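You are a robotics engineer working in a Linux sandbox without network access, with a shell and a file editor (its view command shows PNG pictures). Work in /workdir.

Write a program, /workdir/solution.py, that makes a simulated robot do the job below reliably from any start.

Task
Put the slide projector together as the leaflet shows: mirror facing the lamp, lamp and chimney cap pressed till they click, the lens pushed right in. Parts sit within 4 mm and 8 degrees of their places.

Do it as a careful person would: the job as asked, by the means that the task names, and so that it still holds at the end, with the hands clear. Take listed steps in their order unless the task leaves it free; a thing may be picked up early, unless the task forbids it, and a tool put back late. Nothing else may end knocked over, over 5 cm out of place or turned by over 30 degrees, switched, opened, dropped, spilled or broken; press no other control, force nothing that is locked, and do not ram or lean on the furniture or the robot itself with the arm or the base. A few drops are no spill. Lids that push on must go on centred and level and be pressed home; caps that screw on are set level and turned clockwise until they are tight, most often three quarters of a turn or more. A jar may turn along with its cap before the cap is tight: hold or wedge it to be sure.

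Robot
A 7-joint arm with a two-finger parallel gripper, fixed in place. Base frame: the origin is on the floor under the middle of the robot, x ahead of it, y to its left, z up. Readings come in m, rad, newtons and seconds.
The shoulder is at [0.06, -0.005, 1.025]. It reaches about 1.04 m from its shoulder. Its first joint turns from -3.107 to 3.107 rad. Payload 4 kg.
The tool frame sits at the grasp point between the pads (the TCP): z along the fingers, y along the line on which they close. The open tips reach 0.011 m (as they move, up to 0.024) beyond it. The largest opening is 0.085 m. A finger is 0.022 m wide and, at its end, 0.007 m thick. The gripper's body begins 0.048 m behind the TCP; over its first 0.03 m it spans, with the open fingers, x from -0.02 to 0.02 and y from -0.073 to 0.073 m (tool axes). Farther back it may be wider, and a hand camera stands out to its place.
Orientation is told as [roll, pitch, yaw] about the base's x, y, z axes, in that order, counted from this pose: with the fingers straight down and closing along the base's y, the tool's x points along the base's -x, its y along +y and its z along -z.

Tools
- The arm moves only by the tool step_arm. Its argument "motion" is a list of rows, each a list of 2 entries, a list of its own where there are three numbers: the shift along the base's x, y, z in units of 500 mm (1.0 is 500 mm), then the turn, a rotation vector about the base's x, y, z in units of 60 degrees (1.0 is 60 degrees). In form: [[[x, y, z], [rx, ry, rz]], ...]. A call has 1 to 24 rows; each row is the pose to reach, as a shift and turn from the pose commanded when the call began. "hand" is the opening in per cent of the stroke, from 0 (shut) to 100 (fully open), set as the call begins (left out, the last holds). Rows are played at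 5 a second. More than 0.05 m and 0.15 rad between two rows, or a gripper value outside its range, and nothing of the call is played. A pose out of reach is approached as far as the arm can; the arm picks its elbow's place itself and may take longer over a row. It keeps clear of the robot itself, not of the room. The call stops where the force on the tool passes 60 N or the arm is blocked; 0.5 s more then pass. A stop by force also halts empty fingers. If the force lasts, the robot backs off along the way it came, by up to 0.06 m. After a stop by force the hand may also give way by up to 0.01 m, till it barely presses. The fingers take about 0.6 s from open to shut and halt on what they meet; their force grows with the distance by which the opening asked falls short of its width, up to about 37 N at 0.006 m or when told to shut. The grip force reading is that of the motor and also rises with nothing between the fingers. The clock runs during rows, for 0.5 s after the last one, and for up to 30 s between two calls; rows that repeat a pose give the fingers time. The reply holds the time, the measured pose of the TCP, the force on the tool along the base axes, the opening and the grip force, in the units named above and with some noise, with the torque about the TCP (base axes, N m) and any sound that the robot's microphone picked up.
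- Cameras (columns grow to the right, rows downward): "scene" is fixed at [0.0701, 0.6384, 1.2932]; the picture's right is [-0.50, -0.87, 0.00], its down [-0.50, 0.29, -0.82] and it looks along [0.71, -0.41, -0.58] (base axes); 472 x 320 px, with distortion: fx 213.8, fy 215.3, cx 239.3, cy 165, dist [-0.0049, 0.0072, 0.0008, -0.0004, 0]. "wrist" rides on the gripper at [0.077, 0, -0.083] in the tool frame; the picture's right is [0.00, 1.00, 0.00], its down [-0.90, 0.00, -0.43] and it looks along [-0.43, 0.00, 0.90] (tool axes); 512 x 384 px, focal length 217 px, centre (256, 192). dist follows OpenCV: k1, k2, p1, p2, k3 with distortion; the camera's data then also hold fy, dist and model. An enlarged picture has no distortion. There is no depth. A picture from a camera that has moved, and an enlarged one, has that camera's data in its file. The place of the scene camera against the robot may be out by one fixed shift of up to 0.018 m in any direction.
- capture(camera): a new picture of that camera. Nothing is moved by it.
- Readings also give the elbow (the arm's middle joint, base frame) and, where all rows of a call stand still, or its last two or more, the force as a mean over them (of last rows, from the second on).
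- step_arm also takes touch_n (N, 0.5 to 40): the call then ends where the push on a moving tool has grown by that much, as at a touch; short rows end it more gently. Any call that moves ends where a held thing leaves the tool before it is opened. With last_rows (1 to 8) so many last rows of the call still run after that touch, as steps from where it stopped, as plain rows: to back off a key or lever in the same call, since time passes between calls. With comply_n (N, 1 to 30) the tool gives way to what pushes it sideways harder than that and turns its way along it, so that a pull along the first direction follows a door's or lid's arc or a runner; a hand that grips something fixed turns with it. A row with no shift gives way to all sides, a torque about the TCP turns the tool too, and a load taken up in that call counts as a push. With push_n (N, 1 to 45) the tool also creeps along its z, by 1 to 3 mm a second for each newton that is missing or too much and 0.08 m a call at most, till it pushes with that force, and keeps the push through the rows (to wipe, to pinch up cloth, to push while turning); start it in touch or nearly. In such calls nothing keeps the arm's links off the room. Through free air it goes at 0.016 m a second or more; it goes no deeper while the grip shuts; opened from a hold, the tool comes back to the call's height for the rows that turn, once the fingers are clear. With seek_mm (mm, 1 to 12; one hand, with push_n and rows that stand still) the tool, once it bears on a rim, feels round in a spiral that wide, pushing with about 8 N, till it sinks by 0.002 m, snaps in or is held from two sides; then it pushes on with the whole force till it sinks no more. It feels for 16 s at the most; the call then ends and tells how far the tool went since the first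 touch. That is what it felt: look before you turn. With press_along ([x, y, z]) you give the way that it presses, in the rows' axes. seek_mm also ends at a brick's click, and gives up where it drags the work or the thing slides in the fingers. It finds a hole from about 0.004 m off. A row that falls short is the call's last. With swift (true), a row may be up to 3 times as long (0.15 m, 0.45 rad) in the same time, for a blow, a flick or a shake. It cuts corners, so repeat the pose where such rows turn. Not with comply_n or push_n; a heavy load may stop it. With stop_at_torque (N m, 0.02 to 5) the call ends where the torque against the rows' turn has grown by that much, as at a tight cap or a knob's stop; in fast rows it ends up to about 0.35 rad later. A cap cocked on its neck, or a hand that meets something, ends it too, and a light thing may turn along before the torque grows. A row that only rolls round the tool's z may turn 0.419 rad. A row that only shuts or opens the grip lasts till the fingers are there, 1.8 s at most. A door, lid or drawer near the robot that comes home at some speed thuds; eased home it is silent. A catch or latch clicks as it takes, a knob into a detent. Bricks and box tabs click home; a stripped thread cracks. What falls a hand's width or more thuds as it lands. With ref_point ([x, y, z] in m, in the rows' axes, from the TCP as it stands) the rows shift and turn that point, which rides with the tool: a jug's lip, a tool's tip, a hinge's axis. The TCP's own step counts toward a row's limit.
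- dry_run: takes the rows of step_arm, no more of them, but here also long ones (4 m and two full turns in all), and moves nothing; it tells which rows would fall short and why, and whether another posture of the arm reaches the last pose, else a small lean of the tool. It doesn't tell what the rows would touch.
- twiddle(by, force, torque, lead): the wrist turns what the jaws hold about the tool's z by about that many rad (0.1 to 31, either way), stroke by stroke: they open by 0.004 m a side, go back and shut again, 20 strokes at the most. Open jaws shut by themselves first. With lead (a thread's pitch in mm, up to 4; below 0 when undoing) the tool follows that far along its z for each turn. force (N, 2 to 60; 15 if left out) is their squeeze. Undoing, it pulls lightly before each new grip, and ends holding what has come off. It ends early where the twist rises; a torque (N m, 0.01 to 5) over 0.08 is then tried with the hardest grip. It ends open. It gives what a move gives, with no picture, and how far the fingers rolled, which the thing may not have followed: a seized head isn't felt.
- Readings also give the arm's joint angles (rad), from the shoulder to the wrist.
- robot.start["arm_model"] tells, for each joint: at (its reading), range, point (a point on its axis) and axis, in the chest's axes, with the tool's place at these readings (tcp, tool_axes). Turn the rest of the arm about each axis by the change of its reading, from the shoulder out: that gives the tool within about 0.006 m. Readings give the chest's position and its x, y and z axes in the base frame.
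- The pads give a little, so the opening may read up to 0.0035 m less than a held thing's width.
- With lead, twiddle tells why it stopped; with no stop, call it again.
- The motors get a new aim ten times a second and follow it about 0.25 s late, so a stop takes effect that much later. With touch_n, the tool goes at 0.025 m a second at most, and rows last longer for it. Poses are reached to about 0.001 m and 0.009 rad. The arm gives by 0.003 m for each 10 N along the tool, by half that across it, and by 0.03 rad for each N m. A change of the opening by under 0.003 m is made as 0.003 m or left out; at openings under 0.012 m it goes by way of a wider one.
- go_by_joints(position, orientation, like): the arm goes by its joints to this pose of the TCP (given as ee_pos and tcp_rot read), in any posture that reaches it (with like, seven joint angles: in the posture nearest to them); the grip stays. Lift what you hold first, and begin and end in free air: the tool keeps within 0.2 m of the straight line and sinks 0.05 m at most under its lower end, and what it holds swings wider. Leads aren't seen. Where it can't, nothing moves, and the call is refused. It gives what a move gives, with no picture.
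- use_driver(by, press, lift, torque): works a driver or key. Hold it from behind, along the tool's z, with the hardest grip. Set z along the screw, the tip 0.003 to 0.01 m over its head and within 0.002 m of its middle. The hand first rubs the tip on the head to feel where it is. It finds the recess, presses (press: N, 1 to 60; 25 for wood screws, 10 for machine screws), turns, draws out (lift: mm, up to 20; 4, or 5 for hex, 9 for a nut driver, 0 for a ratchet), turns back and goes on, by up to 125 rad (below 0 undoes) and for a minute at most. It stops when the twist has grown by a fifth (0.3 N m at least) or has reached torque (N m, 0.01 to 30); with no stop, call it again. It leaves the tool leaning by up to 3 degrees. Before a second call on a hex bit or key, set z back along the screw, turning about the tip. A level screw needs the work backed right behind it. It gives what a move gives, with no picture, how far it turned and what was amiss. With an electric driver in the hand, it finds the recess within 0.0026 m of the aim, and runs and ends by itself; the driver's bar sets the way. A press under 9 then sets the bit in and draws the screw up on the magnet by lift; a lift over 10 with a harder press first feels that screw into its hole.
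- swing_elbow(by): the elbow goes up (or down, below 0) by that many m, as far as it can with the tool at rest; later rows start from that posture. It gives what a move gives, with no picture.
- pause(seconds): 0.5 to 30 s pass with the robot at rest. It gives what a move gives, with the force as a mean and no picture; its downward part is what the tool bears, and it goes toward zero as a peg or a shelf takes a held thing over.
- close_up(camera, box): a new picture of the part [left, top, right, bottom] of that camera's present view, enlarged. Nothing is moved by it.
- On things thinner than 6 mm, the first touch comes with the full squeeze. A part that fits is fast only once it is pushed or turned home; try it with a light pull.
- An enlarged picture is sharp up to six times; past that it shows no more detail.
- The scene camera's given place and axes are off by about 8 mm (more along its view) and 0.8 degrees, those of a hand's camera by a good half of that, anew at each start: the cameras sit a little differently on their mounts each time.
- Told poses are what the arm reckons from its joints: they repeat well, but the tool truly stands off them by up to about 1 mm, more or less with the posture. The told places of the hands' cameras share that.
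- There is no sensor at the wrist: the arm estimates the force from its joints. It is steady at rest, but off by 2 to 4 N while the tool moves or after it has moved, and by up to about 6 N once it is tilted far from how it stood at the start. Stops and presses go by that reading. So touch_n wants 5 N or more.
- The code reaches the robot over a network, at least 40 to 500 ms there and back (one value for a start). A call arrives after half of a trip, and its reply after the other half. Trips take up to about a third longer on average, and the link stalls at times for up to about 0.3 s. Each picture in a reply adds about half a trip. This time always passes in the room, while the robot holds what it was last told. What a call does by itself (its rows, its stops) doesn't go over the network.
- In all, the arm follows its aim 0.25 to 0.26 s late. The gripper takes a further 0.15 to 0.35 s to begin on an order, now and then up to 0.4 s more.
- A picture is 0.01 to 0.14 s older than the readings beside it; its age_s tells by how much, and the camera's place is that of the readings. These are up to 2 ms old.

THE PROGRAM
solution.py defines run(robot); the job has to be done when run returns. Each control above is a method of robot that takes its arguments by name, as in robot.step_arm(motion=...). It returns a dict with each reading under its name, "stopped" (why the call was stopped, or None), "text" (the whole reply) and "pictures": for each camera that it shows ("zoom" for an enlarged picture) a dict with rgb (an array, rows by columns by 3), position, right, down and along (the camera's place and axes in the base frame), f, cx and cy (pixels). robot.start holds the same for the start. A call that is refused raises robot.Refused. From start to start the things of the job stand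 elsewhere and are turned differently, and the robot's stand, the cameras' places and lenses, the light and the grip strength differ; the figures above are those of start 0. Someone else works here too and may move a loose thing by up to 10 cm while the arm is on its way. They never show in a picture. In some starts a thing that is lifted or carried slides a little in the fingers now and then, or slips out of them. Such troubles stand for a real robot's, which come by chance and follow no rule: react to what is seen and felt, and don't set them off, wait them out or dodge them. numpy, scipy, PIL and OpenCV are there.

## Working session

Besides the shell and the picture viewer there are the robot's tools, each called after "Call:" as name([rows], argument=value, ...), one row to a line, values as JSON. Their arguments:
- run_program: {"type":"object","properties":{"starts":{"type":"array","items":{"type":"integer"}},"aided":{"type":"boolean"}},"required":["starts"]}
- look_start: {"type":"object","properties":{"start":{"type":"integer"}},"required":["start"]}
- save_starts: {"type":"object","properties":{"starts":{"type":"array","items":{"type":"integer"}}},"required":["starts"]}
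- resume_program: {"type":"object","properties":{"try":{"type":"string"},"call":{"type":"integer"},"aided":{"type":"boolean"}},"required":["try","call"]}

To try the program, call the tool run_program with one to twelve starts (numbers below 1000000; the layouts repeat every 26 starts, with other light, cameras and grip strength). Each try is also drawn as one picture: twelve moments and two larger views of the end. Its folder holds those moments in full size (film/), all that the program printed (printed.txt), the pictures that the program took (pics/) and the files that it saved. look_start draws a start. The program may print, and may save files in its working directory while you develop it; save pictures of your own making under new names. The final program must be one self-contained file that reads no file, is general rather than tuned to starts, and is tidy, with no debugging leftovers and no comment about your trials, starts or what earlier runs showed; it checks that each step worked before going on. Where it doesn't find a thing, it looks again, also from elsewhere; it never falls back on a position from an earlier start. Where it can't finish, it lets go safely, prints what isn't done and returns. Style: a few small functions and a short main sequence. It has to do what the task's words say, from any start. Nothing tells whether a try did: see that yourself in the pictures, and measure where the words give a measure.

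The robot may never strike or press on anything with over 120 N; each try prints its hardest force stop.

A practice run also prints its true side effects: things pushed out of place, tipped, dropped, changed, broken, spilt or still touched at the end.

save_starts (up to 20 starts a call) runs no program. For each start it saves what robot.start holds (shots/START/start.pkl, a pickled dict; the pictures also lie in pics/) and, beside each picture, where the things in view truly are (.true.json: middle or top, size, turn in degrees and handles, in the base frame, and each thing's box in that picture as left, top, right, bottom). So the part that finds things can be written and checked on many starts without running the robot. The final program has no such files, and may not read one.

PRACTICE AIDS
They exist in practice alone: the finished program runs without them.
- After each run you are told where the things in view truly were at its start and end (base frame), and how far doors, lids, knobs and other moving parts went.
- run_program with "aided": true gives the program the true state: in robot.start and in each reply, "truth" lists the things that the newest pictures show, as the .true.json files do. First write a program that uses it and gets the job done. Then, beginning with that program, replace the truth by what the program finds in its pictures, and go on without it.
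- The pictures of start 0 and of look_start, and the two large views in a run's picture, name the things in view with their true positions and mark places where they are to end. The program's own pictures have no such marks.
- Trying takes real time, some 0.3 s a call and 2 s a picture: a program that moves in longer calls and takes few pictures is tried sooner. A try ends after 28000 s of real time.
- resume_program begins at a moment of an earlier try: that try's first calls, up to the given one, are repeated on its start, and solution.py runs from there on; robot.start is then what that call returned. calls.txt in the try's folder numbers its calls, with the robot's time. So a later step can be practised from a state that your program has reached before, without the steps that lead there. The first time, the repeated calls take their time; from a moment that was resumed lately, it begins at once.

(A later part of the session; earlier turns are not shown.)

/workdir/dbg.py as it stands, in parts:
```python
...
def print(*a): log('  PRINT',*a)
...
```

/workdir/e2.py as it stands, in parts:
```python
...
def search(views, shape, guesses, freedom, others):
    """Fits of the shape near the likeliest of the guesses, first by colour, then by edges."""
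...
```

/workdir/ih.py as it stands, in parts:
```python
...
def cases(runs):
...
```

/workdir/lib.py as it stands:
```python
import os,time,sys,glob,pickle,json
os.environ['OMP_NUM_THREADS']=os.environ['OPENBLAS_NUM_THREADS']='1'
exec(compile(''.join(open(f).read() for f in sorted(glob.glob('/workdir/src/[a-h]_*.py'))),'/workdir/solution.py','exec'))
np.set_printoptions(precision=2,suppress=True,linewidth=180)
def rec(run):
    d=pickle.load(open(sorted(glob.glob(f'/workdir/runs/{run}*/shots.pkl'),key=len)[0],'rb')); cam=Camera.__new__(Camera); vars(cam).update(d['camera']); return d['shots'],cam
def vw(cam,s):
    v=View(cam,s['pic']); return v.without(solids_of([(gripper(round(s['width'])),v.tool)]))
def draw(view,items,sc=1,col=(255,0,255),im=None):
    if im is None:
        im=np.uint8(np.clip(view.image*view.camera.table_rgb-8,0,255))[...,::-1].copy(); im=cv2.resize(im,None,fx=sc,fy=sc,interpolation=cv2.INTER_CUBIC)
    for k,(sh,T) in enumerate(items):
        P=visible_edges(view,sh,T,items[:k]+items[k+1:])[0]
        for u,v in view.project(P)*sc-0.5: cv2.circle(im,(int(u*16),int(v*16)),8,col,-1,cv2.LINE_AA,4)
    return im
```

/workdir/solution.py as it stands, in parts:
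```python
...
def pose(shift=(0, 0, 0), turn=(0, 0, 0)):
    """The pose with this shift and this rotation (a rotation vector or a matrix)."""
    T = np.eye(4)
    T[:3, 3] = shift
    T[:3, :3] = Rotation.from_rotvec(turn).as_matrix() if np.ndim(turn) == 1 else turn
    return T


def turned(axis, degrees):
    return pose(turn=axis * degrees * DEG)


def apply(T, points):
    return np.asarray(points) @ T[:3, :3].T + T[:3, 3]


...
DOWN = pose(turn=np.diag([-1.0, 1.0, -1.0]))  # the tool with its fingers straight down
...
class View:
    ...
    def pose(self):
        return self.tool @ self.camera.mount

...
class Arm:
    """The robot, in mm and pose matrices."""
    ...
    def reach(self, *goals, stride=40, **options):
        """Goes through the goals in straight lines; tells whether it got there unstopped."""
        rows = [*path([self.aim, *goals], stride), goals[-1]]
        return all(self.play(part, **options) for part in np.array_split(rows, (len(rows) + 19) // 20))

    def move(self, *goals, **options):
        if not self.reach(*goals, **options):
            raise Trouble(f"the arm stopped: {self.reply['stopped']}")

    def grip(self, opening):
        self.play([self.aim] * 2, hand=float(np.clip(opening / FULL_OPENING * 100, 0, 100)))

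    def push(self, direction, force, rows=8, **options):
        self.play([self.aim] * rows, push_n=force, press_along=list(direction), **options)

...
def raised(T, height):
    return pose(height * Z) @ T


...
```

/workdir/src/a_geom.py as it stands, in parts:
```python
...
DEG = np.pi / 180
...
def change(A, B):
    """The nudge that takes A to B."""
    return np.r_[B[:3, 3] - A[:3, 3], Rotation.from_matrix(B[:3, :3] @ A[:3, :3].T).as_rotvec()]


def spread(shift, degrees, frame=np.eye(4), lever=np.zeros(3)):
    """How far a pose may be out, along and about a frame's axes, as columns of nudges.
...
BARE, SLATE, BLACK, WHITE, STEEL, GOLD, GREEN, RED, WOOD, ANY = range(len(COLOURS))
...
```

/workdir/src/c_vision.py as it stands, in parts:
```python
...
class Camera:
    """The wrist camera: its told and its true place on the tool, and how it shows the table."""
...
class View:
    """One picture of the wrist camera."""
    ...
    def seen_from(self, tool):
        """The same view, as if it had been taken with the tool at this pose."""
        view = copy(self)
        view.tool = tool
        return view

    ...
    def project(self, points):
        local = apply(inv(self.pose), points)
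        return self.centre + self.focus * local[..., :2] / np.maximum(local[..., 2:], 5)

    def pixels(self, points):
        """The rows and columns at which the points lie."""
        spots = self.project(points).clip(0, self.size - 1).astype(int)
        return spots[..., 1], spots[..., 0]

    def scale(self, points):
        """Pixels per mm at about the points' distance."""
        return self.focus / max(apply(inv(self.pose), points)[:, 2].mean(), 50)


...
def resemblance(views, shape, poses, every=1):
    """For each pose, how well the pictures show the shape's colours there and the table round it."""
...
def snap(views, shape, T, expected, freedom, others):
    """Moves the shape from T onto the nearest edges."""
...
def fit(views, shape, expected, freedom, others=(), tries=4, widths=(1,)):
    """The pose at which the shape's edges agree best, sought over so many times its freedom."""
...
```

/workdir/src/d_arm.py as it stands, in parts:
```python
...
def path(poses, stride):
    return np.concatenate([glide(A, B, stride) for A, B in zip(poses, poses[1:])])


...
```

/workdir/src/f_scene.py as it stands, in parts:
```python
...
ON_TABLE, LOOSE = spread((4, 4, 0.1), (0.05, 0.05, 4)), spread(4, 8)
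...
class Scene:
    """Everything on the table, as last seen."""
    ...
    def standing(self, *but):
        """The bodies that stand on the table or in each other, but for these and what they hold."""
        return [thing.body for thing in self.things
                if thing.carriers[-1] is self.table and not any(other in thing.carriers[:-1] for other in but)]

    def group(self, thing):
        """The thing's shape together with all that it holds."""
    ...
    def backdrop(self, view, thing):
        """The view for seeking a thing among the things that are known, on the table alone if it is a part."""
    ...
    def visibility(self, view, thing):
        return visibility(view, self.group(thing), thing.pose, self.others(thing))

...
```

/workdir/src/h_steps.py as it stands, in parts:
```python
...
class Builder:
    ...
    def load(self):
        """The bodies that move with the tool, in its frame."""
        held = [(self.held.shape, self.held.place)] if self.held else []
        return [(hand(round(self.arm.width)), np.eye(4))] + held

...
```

```bash
cd /workdir && cat > sk.py <<'E'
# insertions: tool shift (tool frame x,y) between the pose above the mouth and the seated pose
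import sys,glob,re,numpy as np
from scipy.spatial.transform import Rotation
np.set_printoptions(precision=1,suppress=True)
for f in sorted(glob.glob(f'runs/{sys.argv[1]}*/log.txt')):
    L=[l.strip() for l in open(f)]; o=''
    for i,l in enumerate(L):
        if l.startswith('=='): nm=l.split('(')[0][3:].strip()
        if l=='insert' and sys.argv[2] in nm:
            rows=[L[i-1]]
            for m in L[i+1:]:
                if m[0]!='#': break
                rows.append(m)
            P=[[np.array([float(x) for x in g.split()]) for g in re.findall(r'\[([^]]*)\]',r)[:3]] for r in rows]
            R=Rotation.from_euler('z',P[0][1][2],degrees=True).as_matrix()
            k=[j for j,r in enumerate(rows) if 'seek' in r]
            if k: t=[float(re.search(r'#\d+ (\S+)s',rows[j]).group(1)) for j in (k[0]-1,k[0])]; o+=f' S{(P[k[0]][0]-P[0][0])@R}touch{(P[k[0]-1][0]-P[0][0])[2]:.1f}/{t[1]-t[0]:.0f}s'
            else: o+=f' {((P[1][0]-P[0][0])@R)[:2]}'
    print(f.split('/')[1],o[:330])
E
python3 sk.py '02[568]' slide | grep -v "^\S* *$" | cut -c1-260 | head -0; python3 sk.py '02[568]' 't slide' > a.txt; python3 sk.py '02[568]' 'd slide' | cut -d' ' -f2- | paste a.txt - | grep '\[' | cut -c1-240
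```

```text
025_start14  [-0.4  0. ]	 [-0.  -0.1]
025_start2  [-0.4  0.1]	 [-0.5 -0.8]
025_start4  [ 0.4 -0. ]	 [-0.3 -0.1]
026_start11  [-0.5 -0.4]	 S[ -6.2   0.6 -41.7]touch-3.1/19s
026_start22  [-0.8 -0.1]	 [-0.   0.3]
026_start5  [-0.3 -0.8]	 [-0.4 -1.1]
026_start9  [-0.3  0.1]	 [-0.4 -0.4]
028_start10  S[ 3.3 -3.6 -1.7]touch0.0/17s S[ 2.6 -4.7 -0.3]touch-1.6/17s S[ 3.9 -2.2 -0.5]touch-2.2/17s S[ 4.2 -3.2 -0.9]touch-2.7/17s S[-3.3 -6.  -4.1]touch-2.7/17s S[-3.5 -6.5 -4.7]touch-3.5/17s S[-4.3 -4.7 -2.9]touch-0.7/17s [-0.3  0.9]
028_start15  [-0.7  0.2]	 S[ -2.8  -1.8 -40.1]touch-3.1/8s
028_start16  S[ -3.2  -2.  -40.2]touch-4.4/8s	 [0.6 0.7]
028_start17  [-1.2  0.7]	 [0.5 0.5]
028_start21  S[-4.3 -2.8 -7.5]touch-3.2/17s	
028_start22  [-0.6  0.5]	 [-0.3  0.1]
028_start24  [0.5 0.1]	 [0.  0.2]
028_start25  [0.4 0.4]	 [ 0.3 -0.2]
028_start3  S[ -0.4   2.3 -38.5]touch-1.5/7s	 [-0.5 -0.6]
028_start7  S[ -0.2  -4.  -41.3]touch-4.2/8s	 [-0.5 -0.4]
028_start8  [ 0.1 -0.1]	 [-0.2 -0.1]
```

```bash
cd /workdir && cat src/[a-h]_*.py > solution.py && cat >> solution.py <<'E'

def run(robot):
    arm=Arm(robot); np.set_printoptions(precision=1,suppress=True)
    def tilt():
        r=robot.close_up(camera='wrist',box=[192,144,320,384])
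        t=min((t for t in r['truth'] if t['name']=='mountain slide'),key=lambda t:norm(np.array(t['centre'])*1e3-arm.pose[:3,3]))
        return apply(inv(arm.pose),np.array(t['centre'])*1e3),t['tilt'],r['pictures']['zoom']['rgb'].shape
    T0=pose((576.9,164.6,0))@turned(Z,-143.3)@DOWN
    arm.move(raised(arm.aim,6)); arm.move(raised(T0,877)); 
    arm.reach(raised(T0,834),touch_n=7); print(arm.pose[:3,3],tilt())
    if arm.pose[2,3]>845: arm.push(-Z,10,rows=2,seek_mm=3); print(arm.pose[:3,3],tilt())
    arm.grip(16); arm.move(raised(T0,832.5)); arm.grip(0); print('regrip',arm.pose[:3,3],arm.reply['contact_force'],tilt())
    top=raised(T0,832.5+39.5); arm.move(top,stride=8)
    for ax,name in ((Y,'thick'),(X,'along')):
        o=name
        for d in (0,.5,1,1.5,2,3,-.5,-1,-1.5,-2,-3):
            A=top@pose(d*ax); arm.move(A); arm.reach(raised(A,-14),touch_n=5); e=(inv(top)@arm.pose)[:3,3]
            o+=f' {d}:{e[2]:.0f}({e@ax:.1f})'; arm.move(A)
        print(o,tilt())
    for over in (10,22):
        arm.move(top); ok=arm.reach(raised(top,-(39.5 if over==10 else 20)),touch_n=7)
        o=f'pivot {over} {ok}'
        if over==22:
            break
        arm.move(top); A=top@pose(6*X); arm.move(A); arm.reach(raised(A,-10),touch_n=5)
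        for F in (4,6,8,10,13,16):
            arm.push(-Z,F,rows=5); t=tilt(); o+=f' {F}N:{t[1]}'
            if t[1]>4: break
        print(o); break
E
```

```text
(no output)
```

Call:
resume_program(try="runs/028_start21", call=234, aided=true)

```text
start 21: the program ran to its end; ended at 610 s after 94 calls; force stops 0; side effects: sp slide0 is still touched; picture: runs/030_start21/film.png
truly, at the start (base frame, m): projector base middle [0.616, 0.111, 0.782], turned 127.0 degrees; lamp mirror middle [0.539, 0.406, 0.779], turned -99.0 degrees; condenser lens middle [0.545, 0.444, 0.779], turned -99.0 degrees; heat filter middle [0.528, 0.331, 0.779], turned -99.0 degrees; condenser lens middle [0.534, 0.369, 0.779], turned -99.0 degrees; lamp hood middle [0.811, 0.243, 0.785], turned 87.0 degrees; slide carrier middle [0.5, -0.129, 0.773], turned -74.0 degrees; mountain slide middle [0.524, -0.169, 0.769], turned -74.0 degrees; mountain slide middle [0.534, -0.206, 0.769], turned -74.0 degrees; projection lens middle [0.551, -0.261, 0.781], turned -74.0 degrees; projector lamp middle [0.636, 0.396, 0.753], turned -61.0 degrees; chimney cap middle [0.779, -0.13, 0.751], turned 91.0 degrees; slide block middle [0.532, -0.198, 0.754], turned -74.0 degrees
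truly, at the end (base frame, m): projector base middle [0.616, 0.111, 0.782], turned 127.0 degrees; lamp hood middle [0.638, 0.081, 0.809], turned 127.0 degrees; slide carrier middle [0.602, 0.183, 0.777], turned 127.0 degrees; mountain slide middle [0.581, 0.168, 0.831], turned 127.0 degrees; mountain slide middle [0.534, -0.205, 0.769], turned -73.0 degrees; projection lens middle [0.551, -0.261, 0.781], turned -73.0 degrees; chimney cap middle [0.656, 0.058, 0.858], turned -21.0 degrees; optics block middle [0.534, 0.373, 0.75], turned -99.0 degrees; slide block middle [0.532, -0.197, 0.754], turned -73.0 degrees; projector leaflet middle [0.999, 0.152, 0.873], turned -85.0 degrees
[576.8 164.6 835.3] (array([-1.1, -0.1, 41.3]), 1, (384, 512, 3))
regrip [576.7 165.8 831.7] [1.0, -0.3, -0.2] (array([-1.7, -0.4, 36.7]), 1, (384, 512, 3))
thick 0:14(-0.5) 0.5:14(-0.0) 1:14(0.6) 1.5:14(0.6) 2:5(1.8) 3:4(3.0) -0.5:14(-0.7) -1:4(-1.6) -1.5:4(-1.7) -2:4(-2.5) -3:4(-2.8) (array([-1.3,  0.1, 37. ]), 0, (384, 512, 3))
along 0:14(-0.1) 0.5:14(0.1) 1:14(0.6) 1.5:14(1.4) 2:14(1.5) 3:5(2.5) -0.5:4(-0.8) -1:5(-1.2) -1.5:5(-1.6) -2:5(-2.1) -3:5(-2.8) (array([-1.4, -0.4, 36.6]), 1, (384, 512, 3))
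pivot 10 False 4N:1 6N:1 8N:1 10N:1 13N:1 16N:1
```

```bash
cd /workdir && cat > t3.py <<'E'
from ih import *
runs=sorted(os.path.basename(p) for p in glob.glob('runs/02[68]_*'))[int(sys.argv[1])::2]; R=[]
for c in cases(runs):
    vs=[v.seen_from(np.eye(4)) for v in c.views]; sh=S[c.name]; E=c.E; lev=E[:3,3]; res=[]; fr=pose(turn=np.arctan2(c.g0[0],c.g0[2])*Y)
    for F,w,tr in ((spread((.6+2*abs(c.g1[0]),.3,2.5),(.5,2,.5),lever=lev),(1,3),4),(spread((.7,.3,2.5),(.5,.7,.5),fr,lev),(1,3),4),(spread((6,.3,6),(.5,20,.5),fr,lev),(1,),8)):
        f=fit(vs,sh,E,F,widths=w,tries=tr); res.append((f.agreement,apply(f.pose,sh.middle)-c.true,change(E,f.pose)[4]/DEG,f.support,resemblance(vs,sh,f.pose[None])[0]))
    R.append((c.run,c.call,c.name,c.true-apply(E,sh.middle),res,c.first))
pickle.dump(R,open(f'ih{sys.argv[1]}.pkl','wb'))
E
(timeout 570 python3 t3.py 0 &) ; timeout 570 python3 t3.py 1; sleep 20; cat > t3b.py <<'E'
import pickle,numpy as np
np.set_printoptions(precision=1,suppress=True,linewidth=200)
R=pickle.load(open('ih0.pkl','rb'))+pickle.load(open('ih1.pkl','rb'))
for nm in ('lamp','mirror','condenser','filter','hood','cap','carrier','t slide','d slide','lens'):
    r=[x for x in R if nm in x[2] and x[5] and np.linalg.norm(x[3])<3.2]
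    print(nm,len(r),*[f"| {np.sqrt(np.mean([x[4][k][1]**2 for x in r],0))} p{np.std([x[4][k][2] for x in r]):.1f} a{min(x[4][k][0] for x in r):.2f}" for k in range(2)],'wide/narrow',round(max(x[4][2][3]/x[4][1][3] for x in r),2),round(max(x[4][2][0]/x[4][1][0] for x in r),2))
for x in R:
    if np.linalg.norm(x[3])>3.2: print(x[0][1:3],x[0][9:],x[1],x[2][:6],int(x[5]),x[3],*[f"| {y[0]:.2f} {y[1][[0,2]]} {y[2]:.0f}" for y in x[4]])
E
python3 t3b.py
```

```text
lamp 32 | [1.2 0.6 1.4] p1.1 a0.44 | [0.9 0.6 1.1] p1.0 a0.45 wide/narrow 1.32 1.24
mirror 18 | [0.8 0.5 1.2] p0.4 a0.53 | [0.7 0.5 1.1] p0.3 a0.53 wide/narrow 1.04 1.04
condenser 37 | [0.7 0.6 1. ] p0.5 a0.44 | [0.7 0.6 1. ] p0.4 a0.41 wide/narrow 1.12 1.08
filter 18 | [0.7 0.6 0.7] p0.4 a0.51 | [0.6 0.6 0.7] p0.4 a0.51 wide/narrow 1.07 1.07
hood 22 | [0.6 0.6 0.6] p1.0 a0.38 | [0.7 0.6 0.8] p0.6 a0.43 wide/narrow 1.1 1.11
cap 20 | [0.7 0.4 0.6] p0.4 a0.59 | [0.6 0.4 0.6] p0.2 a0.58 wide/narrow 1.2 1.03
carrier 14 | [0.8 0.4 0.7] p0.5 a0.45 | [0.8 0.4 0.7] p0.4 a0.48 wide/narrow 1.02 1.02
t slide 12 | [1.  0.6 1. ] p0.2 a0.39 | [1.  0.6 0.8] p0.2 a0.36 wide/narrow 1.15 1.17
d slide 14 | [1.  0.4 0.8] p0.3 a0.31 | [1.  0.4 0.8] p0.3 a0.31 wide/narrow 1.08 1.08
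lens 14 | [0.5 0.6 0.5] p0.8 a0.48 | [0.4 0.6 0.5] p0.7 a0.49 wide/narrow 1.04 1.03
26 11 136 heat f 1 [ 1.3 -0.1  4.6] | 0.64 [-1.   0.8] 0 | 0.65 [-1.  1.] 0 | 0.65 [-1.  1.] 0
28 10 55 mirror 1 [-1.7  0.4  6.8] | 0.66 [-1.   1.3] 0 | 0.66 [-1.   1.3] 0 | 0.66 [-1.   1.4] 0
28 10 89 front  1 [-1.4  0.5  8.4] | 0.53 [-0.4  1.5] -1 | 0.53 [-0.2  1.7] -0 | 0.54 [-0.2  1.7] -0
28 10 191 first  1 [0.5 1.1 5.3] | 0.35 [ 1.1 -4.4] 2 | 0.38 [ 0.8 -1.4] -0 | 0.44 [ 3.2 -7.7] -1
28 10 211 first  0 [-1.9  1.3  6.2] | 0.40 [ 2.2 -6.2] 0 | 0.39 [ 2.1 -5.9] 0 | 0.41 [ 0.9 -7.2] -2
28 10 231 first  0 [-2.4  0.9  5.6] | 0.35 [ 2.1 -5.8] -0 | 0.46 [  1.4 -12.4] -0 | 0.41 [ 0.3 -6.7] -4
28 10 251 first  0 [-4.4  0.9  4.8] | 0.36 [ 3.7 -5.3] -1 | 0.35 [ 4.2 -5.5] -0 | 0.44 [ 1.9 -3.9] -12
28 10 271 first  0 [-5.7  0.6  4.5] | 0.30 [ 7.  -3.5] 2 | 0.28 [ 5.7 -4.2] 0 | 0.32 [12.1 -2.5] 3
28 10 291 first  0 [-5.1  1.   4.8] | 0.37 [ 6.1 -4. ] 1 | 0.35 [ 5.1 -4.7] -0 | 0.40 [-0.7 -5.3] -10
28 10 311 first  0 [-6.3  0.6  6.7] | 0.38 [ 6.5 -6.5] 0 | 0.37 [ 6.4 -6.3] 0 | 0.38 [ 6.3 -6.3] 1
28 10 331 first  0 [233.9 169.3  75.2] | 0.22 [-232.2  -72.7] 2 | 0.19 [-234.3  -77.2] -0 | 0.23 [-231.1  -72.8] -1
28 20 49 lamp 1 [-11.9   0.1  10.6] | 0.21 [13.1 -6.3] -1 | 0.13 [ 12.3 -11.2] 0 | 0.30 [ 28.4 -24.2] 26
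28 22 222 slide  1 [-1.4 -0.6  3.1] | 0.50 [-0.6 -1. ] -1 | 0.45 [ 0.8 -2.9] -0 | 0.50 [-2.9  3.5] -6
28 7 71 mirror 1 [ 1.2 -0.9  4.6] | 0.68 [-0.5  0.8] 1 | 0.67 [-0.6  1.1] 1 | 0.67 [-0.6  1.1] 1
26 18 145 heat f 1 [-2.  -1.4 11.1] | 0.56 [-0.5  1. ] -0 | 0.57 [-0.6  1.1] -0 | 0.54 [-0.4  0.9] -0
26 18 172 hood 1 [-7.4 -1.3  1.9] | 0.61 [0.1 0.5] -5 | 0.57 [0.4 1.2] -6 | 0.61 [0.1 0.5] -5
26 22 70 mirror 1 [-1.1 -0.2  5.4] | 0.63 [ 1.1 -4.6] -0 | 0.60 [ 1.  -4.3] 0 | 0.66 [ 1.  -0.7] 2
26 22 91 rear c 1 [-1.2 -0.4  5.4] | 0.45 [ 2.  -4.1] 0 | 0.44 [ 1.5 -3.8] 0 | 0.47 [ 1.4 -5.3] -1
26 22 141 front  1 [ 0.  -0.1 -4.2] | 0.55 [0.1 1.1] 0 | 0.55 [0.7 0.8] 1 | 0.55 [0.1 1.1] 0
28 15 71 rear c 1 [1.4 0.2 7. ] | 0.61 [-0.8  1. ] 0 | 0.61 [-0.9  1. ] 0 | 0.60 [-0.7  0.7] -0
28 15 209 first  1 [ 1.4 -1.2  5.1] | 0.50 [-0.4 -1.1] 0 | 0.50 [-0.4 -1.2] 0 | 0.53 [ 1.2 -5.4] -0
28 21 232 first  1 [ 1.3 -0.5  2.9] | 0.45 [-0.2 -0.8] 1 | 0.45 [ 0.1 -1.3] 1 | 0.45 [ 0.6 -2.5] 1
```

```bash
cd /workdir && cat > t5.py <<'E'
from lib import *
# agreement of parts believed to be in a holder, in full (hover) views; and with the part taken to be absent
sc=Scene(); S={t.name:t.shape for t in sc.things}; R=[]
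order=[p.name for p in sc.parts]; P={p.name:p for p in sc.parts}
for run in sorted(os.path.basename(p) for p in glob.glob('runs/028_*'))[int(sys.argv[1])::2]:
    shots,cam=rec(run)
    for s in shots:
        if 'things' not in s or s['pic']['f']>250 or not s.get('fits'): continue
        cam.mount=s['mount']; v=vw(cam,s); Th=s['things']
        for n in order:
            if n not in Th: continue
            T,h=Th[n]; home=P[n].home.holder.name; absent=h!=home
            if absent:
                if Th[home][1]not in('table','base') or (home!='base' and Th[home][1]!='base'): continue
                T=Th[home][0]@P[n].home.place
            oth=[(S[k],x[0]) for k,x in Th.items() if k!=n]
            vis=visibility(v,S[n],T,oth)
            if vis>5:
                f=snap([v],S[n],T,T,spread(.5,.5),oth); R.append((run,s['call'],n,absent,vis,f.agreement))
pickle.dump(R,open(f'v{sys.argv[1]}.pkl','wb'))
E
(timeout 570 python3 t5.py 0 &) ; timeout 570 python3 t5.py 1; sleep 15; python3 - <<'E'
import pickle,numpy as np
np.set_printoptions(precision=2,suppress=True,linewidth=200)
R=pickle.load(open('v0.pkl','rb'))+pickle.load(open('v1.pkl','rb'))
for n in dict.fromkeys(x[2] for x in R):
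    for lo in (5,15):
        a=[x[5] for x in R if x[2]==n and not x[3] and x[4]>lo and not(x[0].endswith('21') and x[1]>235) and not x[0].endswith('20')]; b=[x[5] for x in R if x[2]==n and x[3] and x[4]>lo]
        print(f'{n[:8]:8} vis>{lo}',len(a),np.percentile(a,[0,3,20,50]) if a else '','absent',len(b),np.percentile(b,[50,80,97,100]) if b else '',end=' || ')
    print()
E
```

```text
mirror   vis>5 32 [0.27 0.33 0.49 0.54] absent 23 [0.13 0.19 0.23 0.28] || mirror   vis>15 13 [0.47 0.48 0.5  0.54] absent 21 [0.13 0.19 0.24 0.28] || 
hood     vis>5 91 [0.14 0.2  0.48 0.59] absent 94 [0.08 0.14 0.28 0.31] || hood     vis>15 80 [0.16 0.28 0.5  0.59] absent 86 [0.08 0.14 0.25 0.28] || 
lamp     vis>5 36 [0.17 0.3  0.37 0.44] absent 21 [0.09 0.12 0.24 0.33] || lamp     vis>15 29 [0.3  0.3  0.37 0.43] absent 19 [0.09 0.12 0.25 0.33] || 
rear con vis>5 19 [0.31 0.32 0.38 0.48] absent 30 [0.1  0.14 0.18 0.18] || rear con vis>15 13 [0.31 0.32 0.36 0.43] absent 20 [0.11 0.16 0.18 0.18] || 
front co vis>5 15 [0.2  0.23 0.36 0.44] absent 49 [0.08 0.13 0.15 0.17] || front co vis>15 13 [0.2  0.25 0.37 0.44] absent 38 [0.08 0.12 0.15 0.17] || 
heat fil vis>5 3 [0.4  0.41 0.46 0.56] absent 55 [0.11 0.16 0.2  0.22] || heat fil vis>15 2 [0.56 0.56 0.58 0.62] absent 42 [0.14 0.16 0.21 0.22] || 
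slide ca vis>5 48 [0.23 0.36 0.44 0.52] absent 109 [0.05 0.13 0.24 0.39] || slide ca vis>15 42 [0.23 0.4  0.45 0.52] absent 93 [0.05 0.14 0.25 0.39] || 
chimney  vis>5 42 [0.15 0.37 0.43 0.55] absent 12 [0.08 0.12 0.14 0.14] || chimney  vis>15 42 [0.15 0.37 0.43 0.55] absent 10 [0.1  0.12 0.14 0.14] || 
lens     vis>5 0  absent 88 [0.01 0.06 0.11 0.21] || lens     vis>15 0  absent 38 [0.04 0.07 0.11 0.14] || 
first sl vis>5 15 [0.2  0.26 0.43 0.46] absent 21 [0.24 0.3  0.36 0.36] || first sl vis>15 4 [0.2  0.22 0.37 0.54] absent 3 [0.14 0.17 0.19 0.19] || 
second s vis>5 6 [0.13 0.15 0.3  0.58] absent 21 [0.21 0.3  0.46 0.49] || second s vis>15 1 [0.65 0.65 0.65 0.65] absent 4 [0.05 0.09 0.13 0.13] || 
```

```bash
cd /workdir && cat > fr.py <<'E'
# replays recorded finds: from fr import *
from lib import *
import lib
TN={'base':'projector base','leaflet':'projector leaflet','hood':'lamp hood','lamp':'projector lamp','mirror':'lamp mirror','lens':'projection lens','rear condenser':'condenser lens','front condenser':'condenser lens','first slide':'mountain slide','second slide':'mountain slide'}
def finds(run):
    d=pickle.load(open(f'runs/{run}/shots.pkl','rb')); cam=Camera.__new__(Camera); vars(cam).update(d['camera']); S={s['call']:s for s in d['shots']}
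    for f in d['finds']:
        def make(f=f):
            cam.mount,cam.table_rgb=f['mount'],f['rgb']; sc=Scene(); sc.top=f['top']; P={t.name:t for t in sc.things}; P['table']=sc.table; P['arm']=SimpleNamespace(pose=pose((0,0,3000))); P[None]=None
            for n,(h,place,level,last,clicked) in f['state'].items(): t=P[n]; t.holder,t.place,t.level,t.last_seen,t.clicked=P[h],place,level,last,clicked
            views=[]
            for c,bits in f['views']:
                v=View(cam,S[c]['pic']); v.clear=np.unpackbits(bits).reshape(v.clear.shape); views.append(v)
            truth=[t for c,_ in f['views'] for t in S[c]['truth'] if t['name']==TN.get(f['name'],f['name'])]
            return sc,views,P[f['name']],list({tuple(t['centre']):t for t in truth}.values())
        yield f['name'],f['call'],f['state'][f['name']][0],make
E
cat > z2.py <<'E'
from fr import *
ims=[]
for run,nm,call in (('027_start1','optics block',440),('028_start21','optics block',165),('027_start6','slide block',680)):
    n,c,h,mk=next(x for x in finds(run) if x[0]==nm and x[1]>call); sc,views,th,tr=mk()
    vs=[sc.backdrop(v,th) for v in views]; sh=sc.group(th); f=fit(vs,sh,th.pose,ON_TABLE,sc.standing(th))
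    print(run,c,h,round(f.agreement,2),f.count,resemblance(vs,sh,f.pose[None]),len(sh.solids),[round(fit([v],sh,f.pose,ON_TABLE/4).agreement,2) for v in vs])
    v=max(vs,key=lambda v:v.clear[v.pixels(apply(f.pose,sh.cloud))].mean()*v.scale(f.pose[None,:3,3]))
    u=v.project(f.pose[:3,3]).astype(int); u=u.clip((80,60),(432,324)); cr=lambda im:cv2.resize(im[u[1]-60:u[1]+60,u[0]-80:u[0]+80],(400,300))
    ims.append(np.vstack([cr(draw(v,[(sh,f.pose)])),cr(np.uint8(255*np.dstack([v.colours[BARE],v.clear*.3,v.colours[WOOD]])))]))
cv2.imwrite('m1.png',np.hstack(ims))
E
python3 z2.py
```

```text
027_start1 443 table 0.43 612 [0.25] 1 [np.float64(0.66), np.float64(0.0), np.float64(0.38), np.float64(0.38)]
028_start21 170 table 0.36 749 [0.36] 1 [np.float64(0.31), np.float64(0.33), np.float64(0.33), np.float64(0.37)]
027_start6 691 table 0.44 603 [0.22] 1 [np.float64(0.39), np.float64(0.37), np.float64(0.0), np.float64(0.61)]
```

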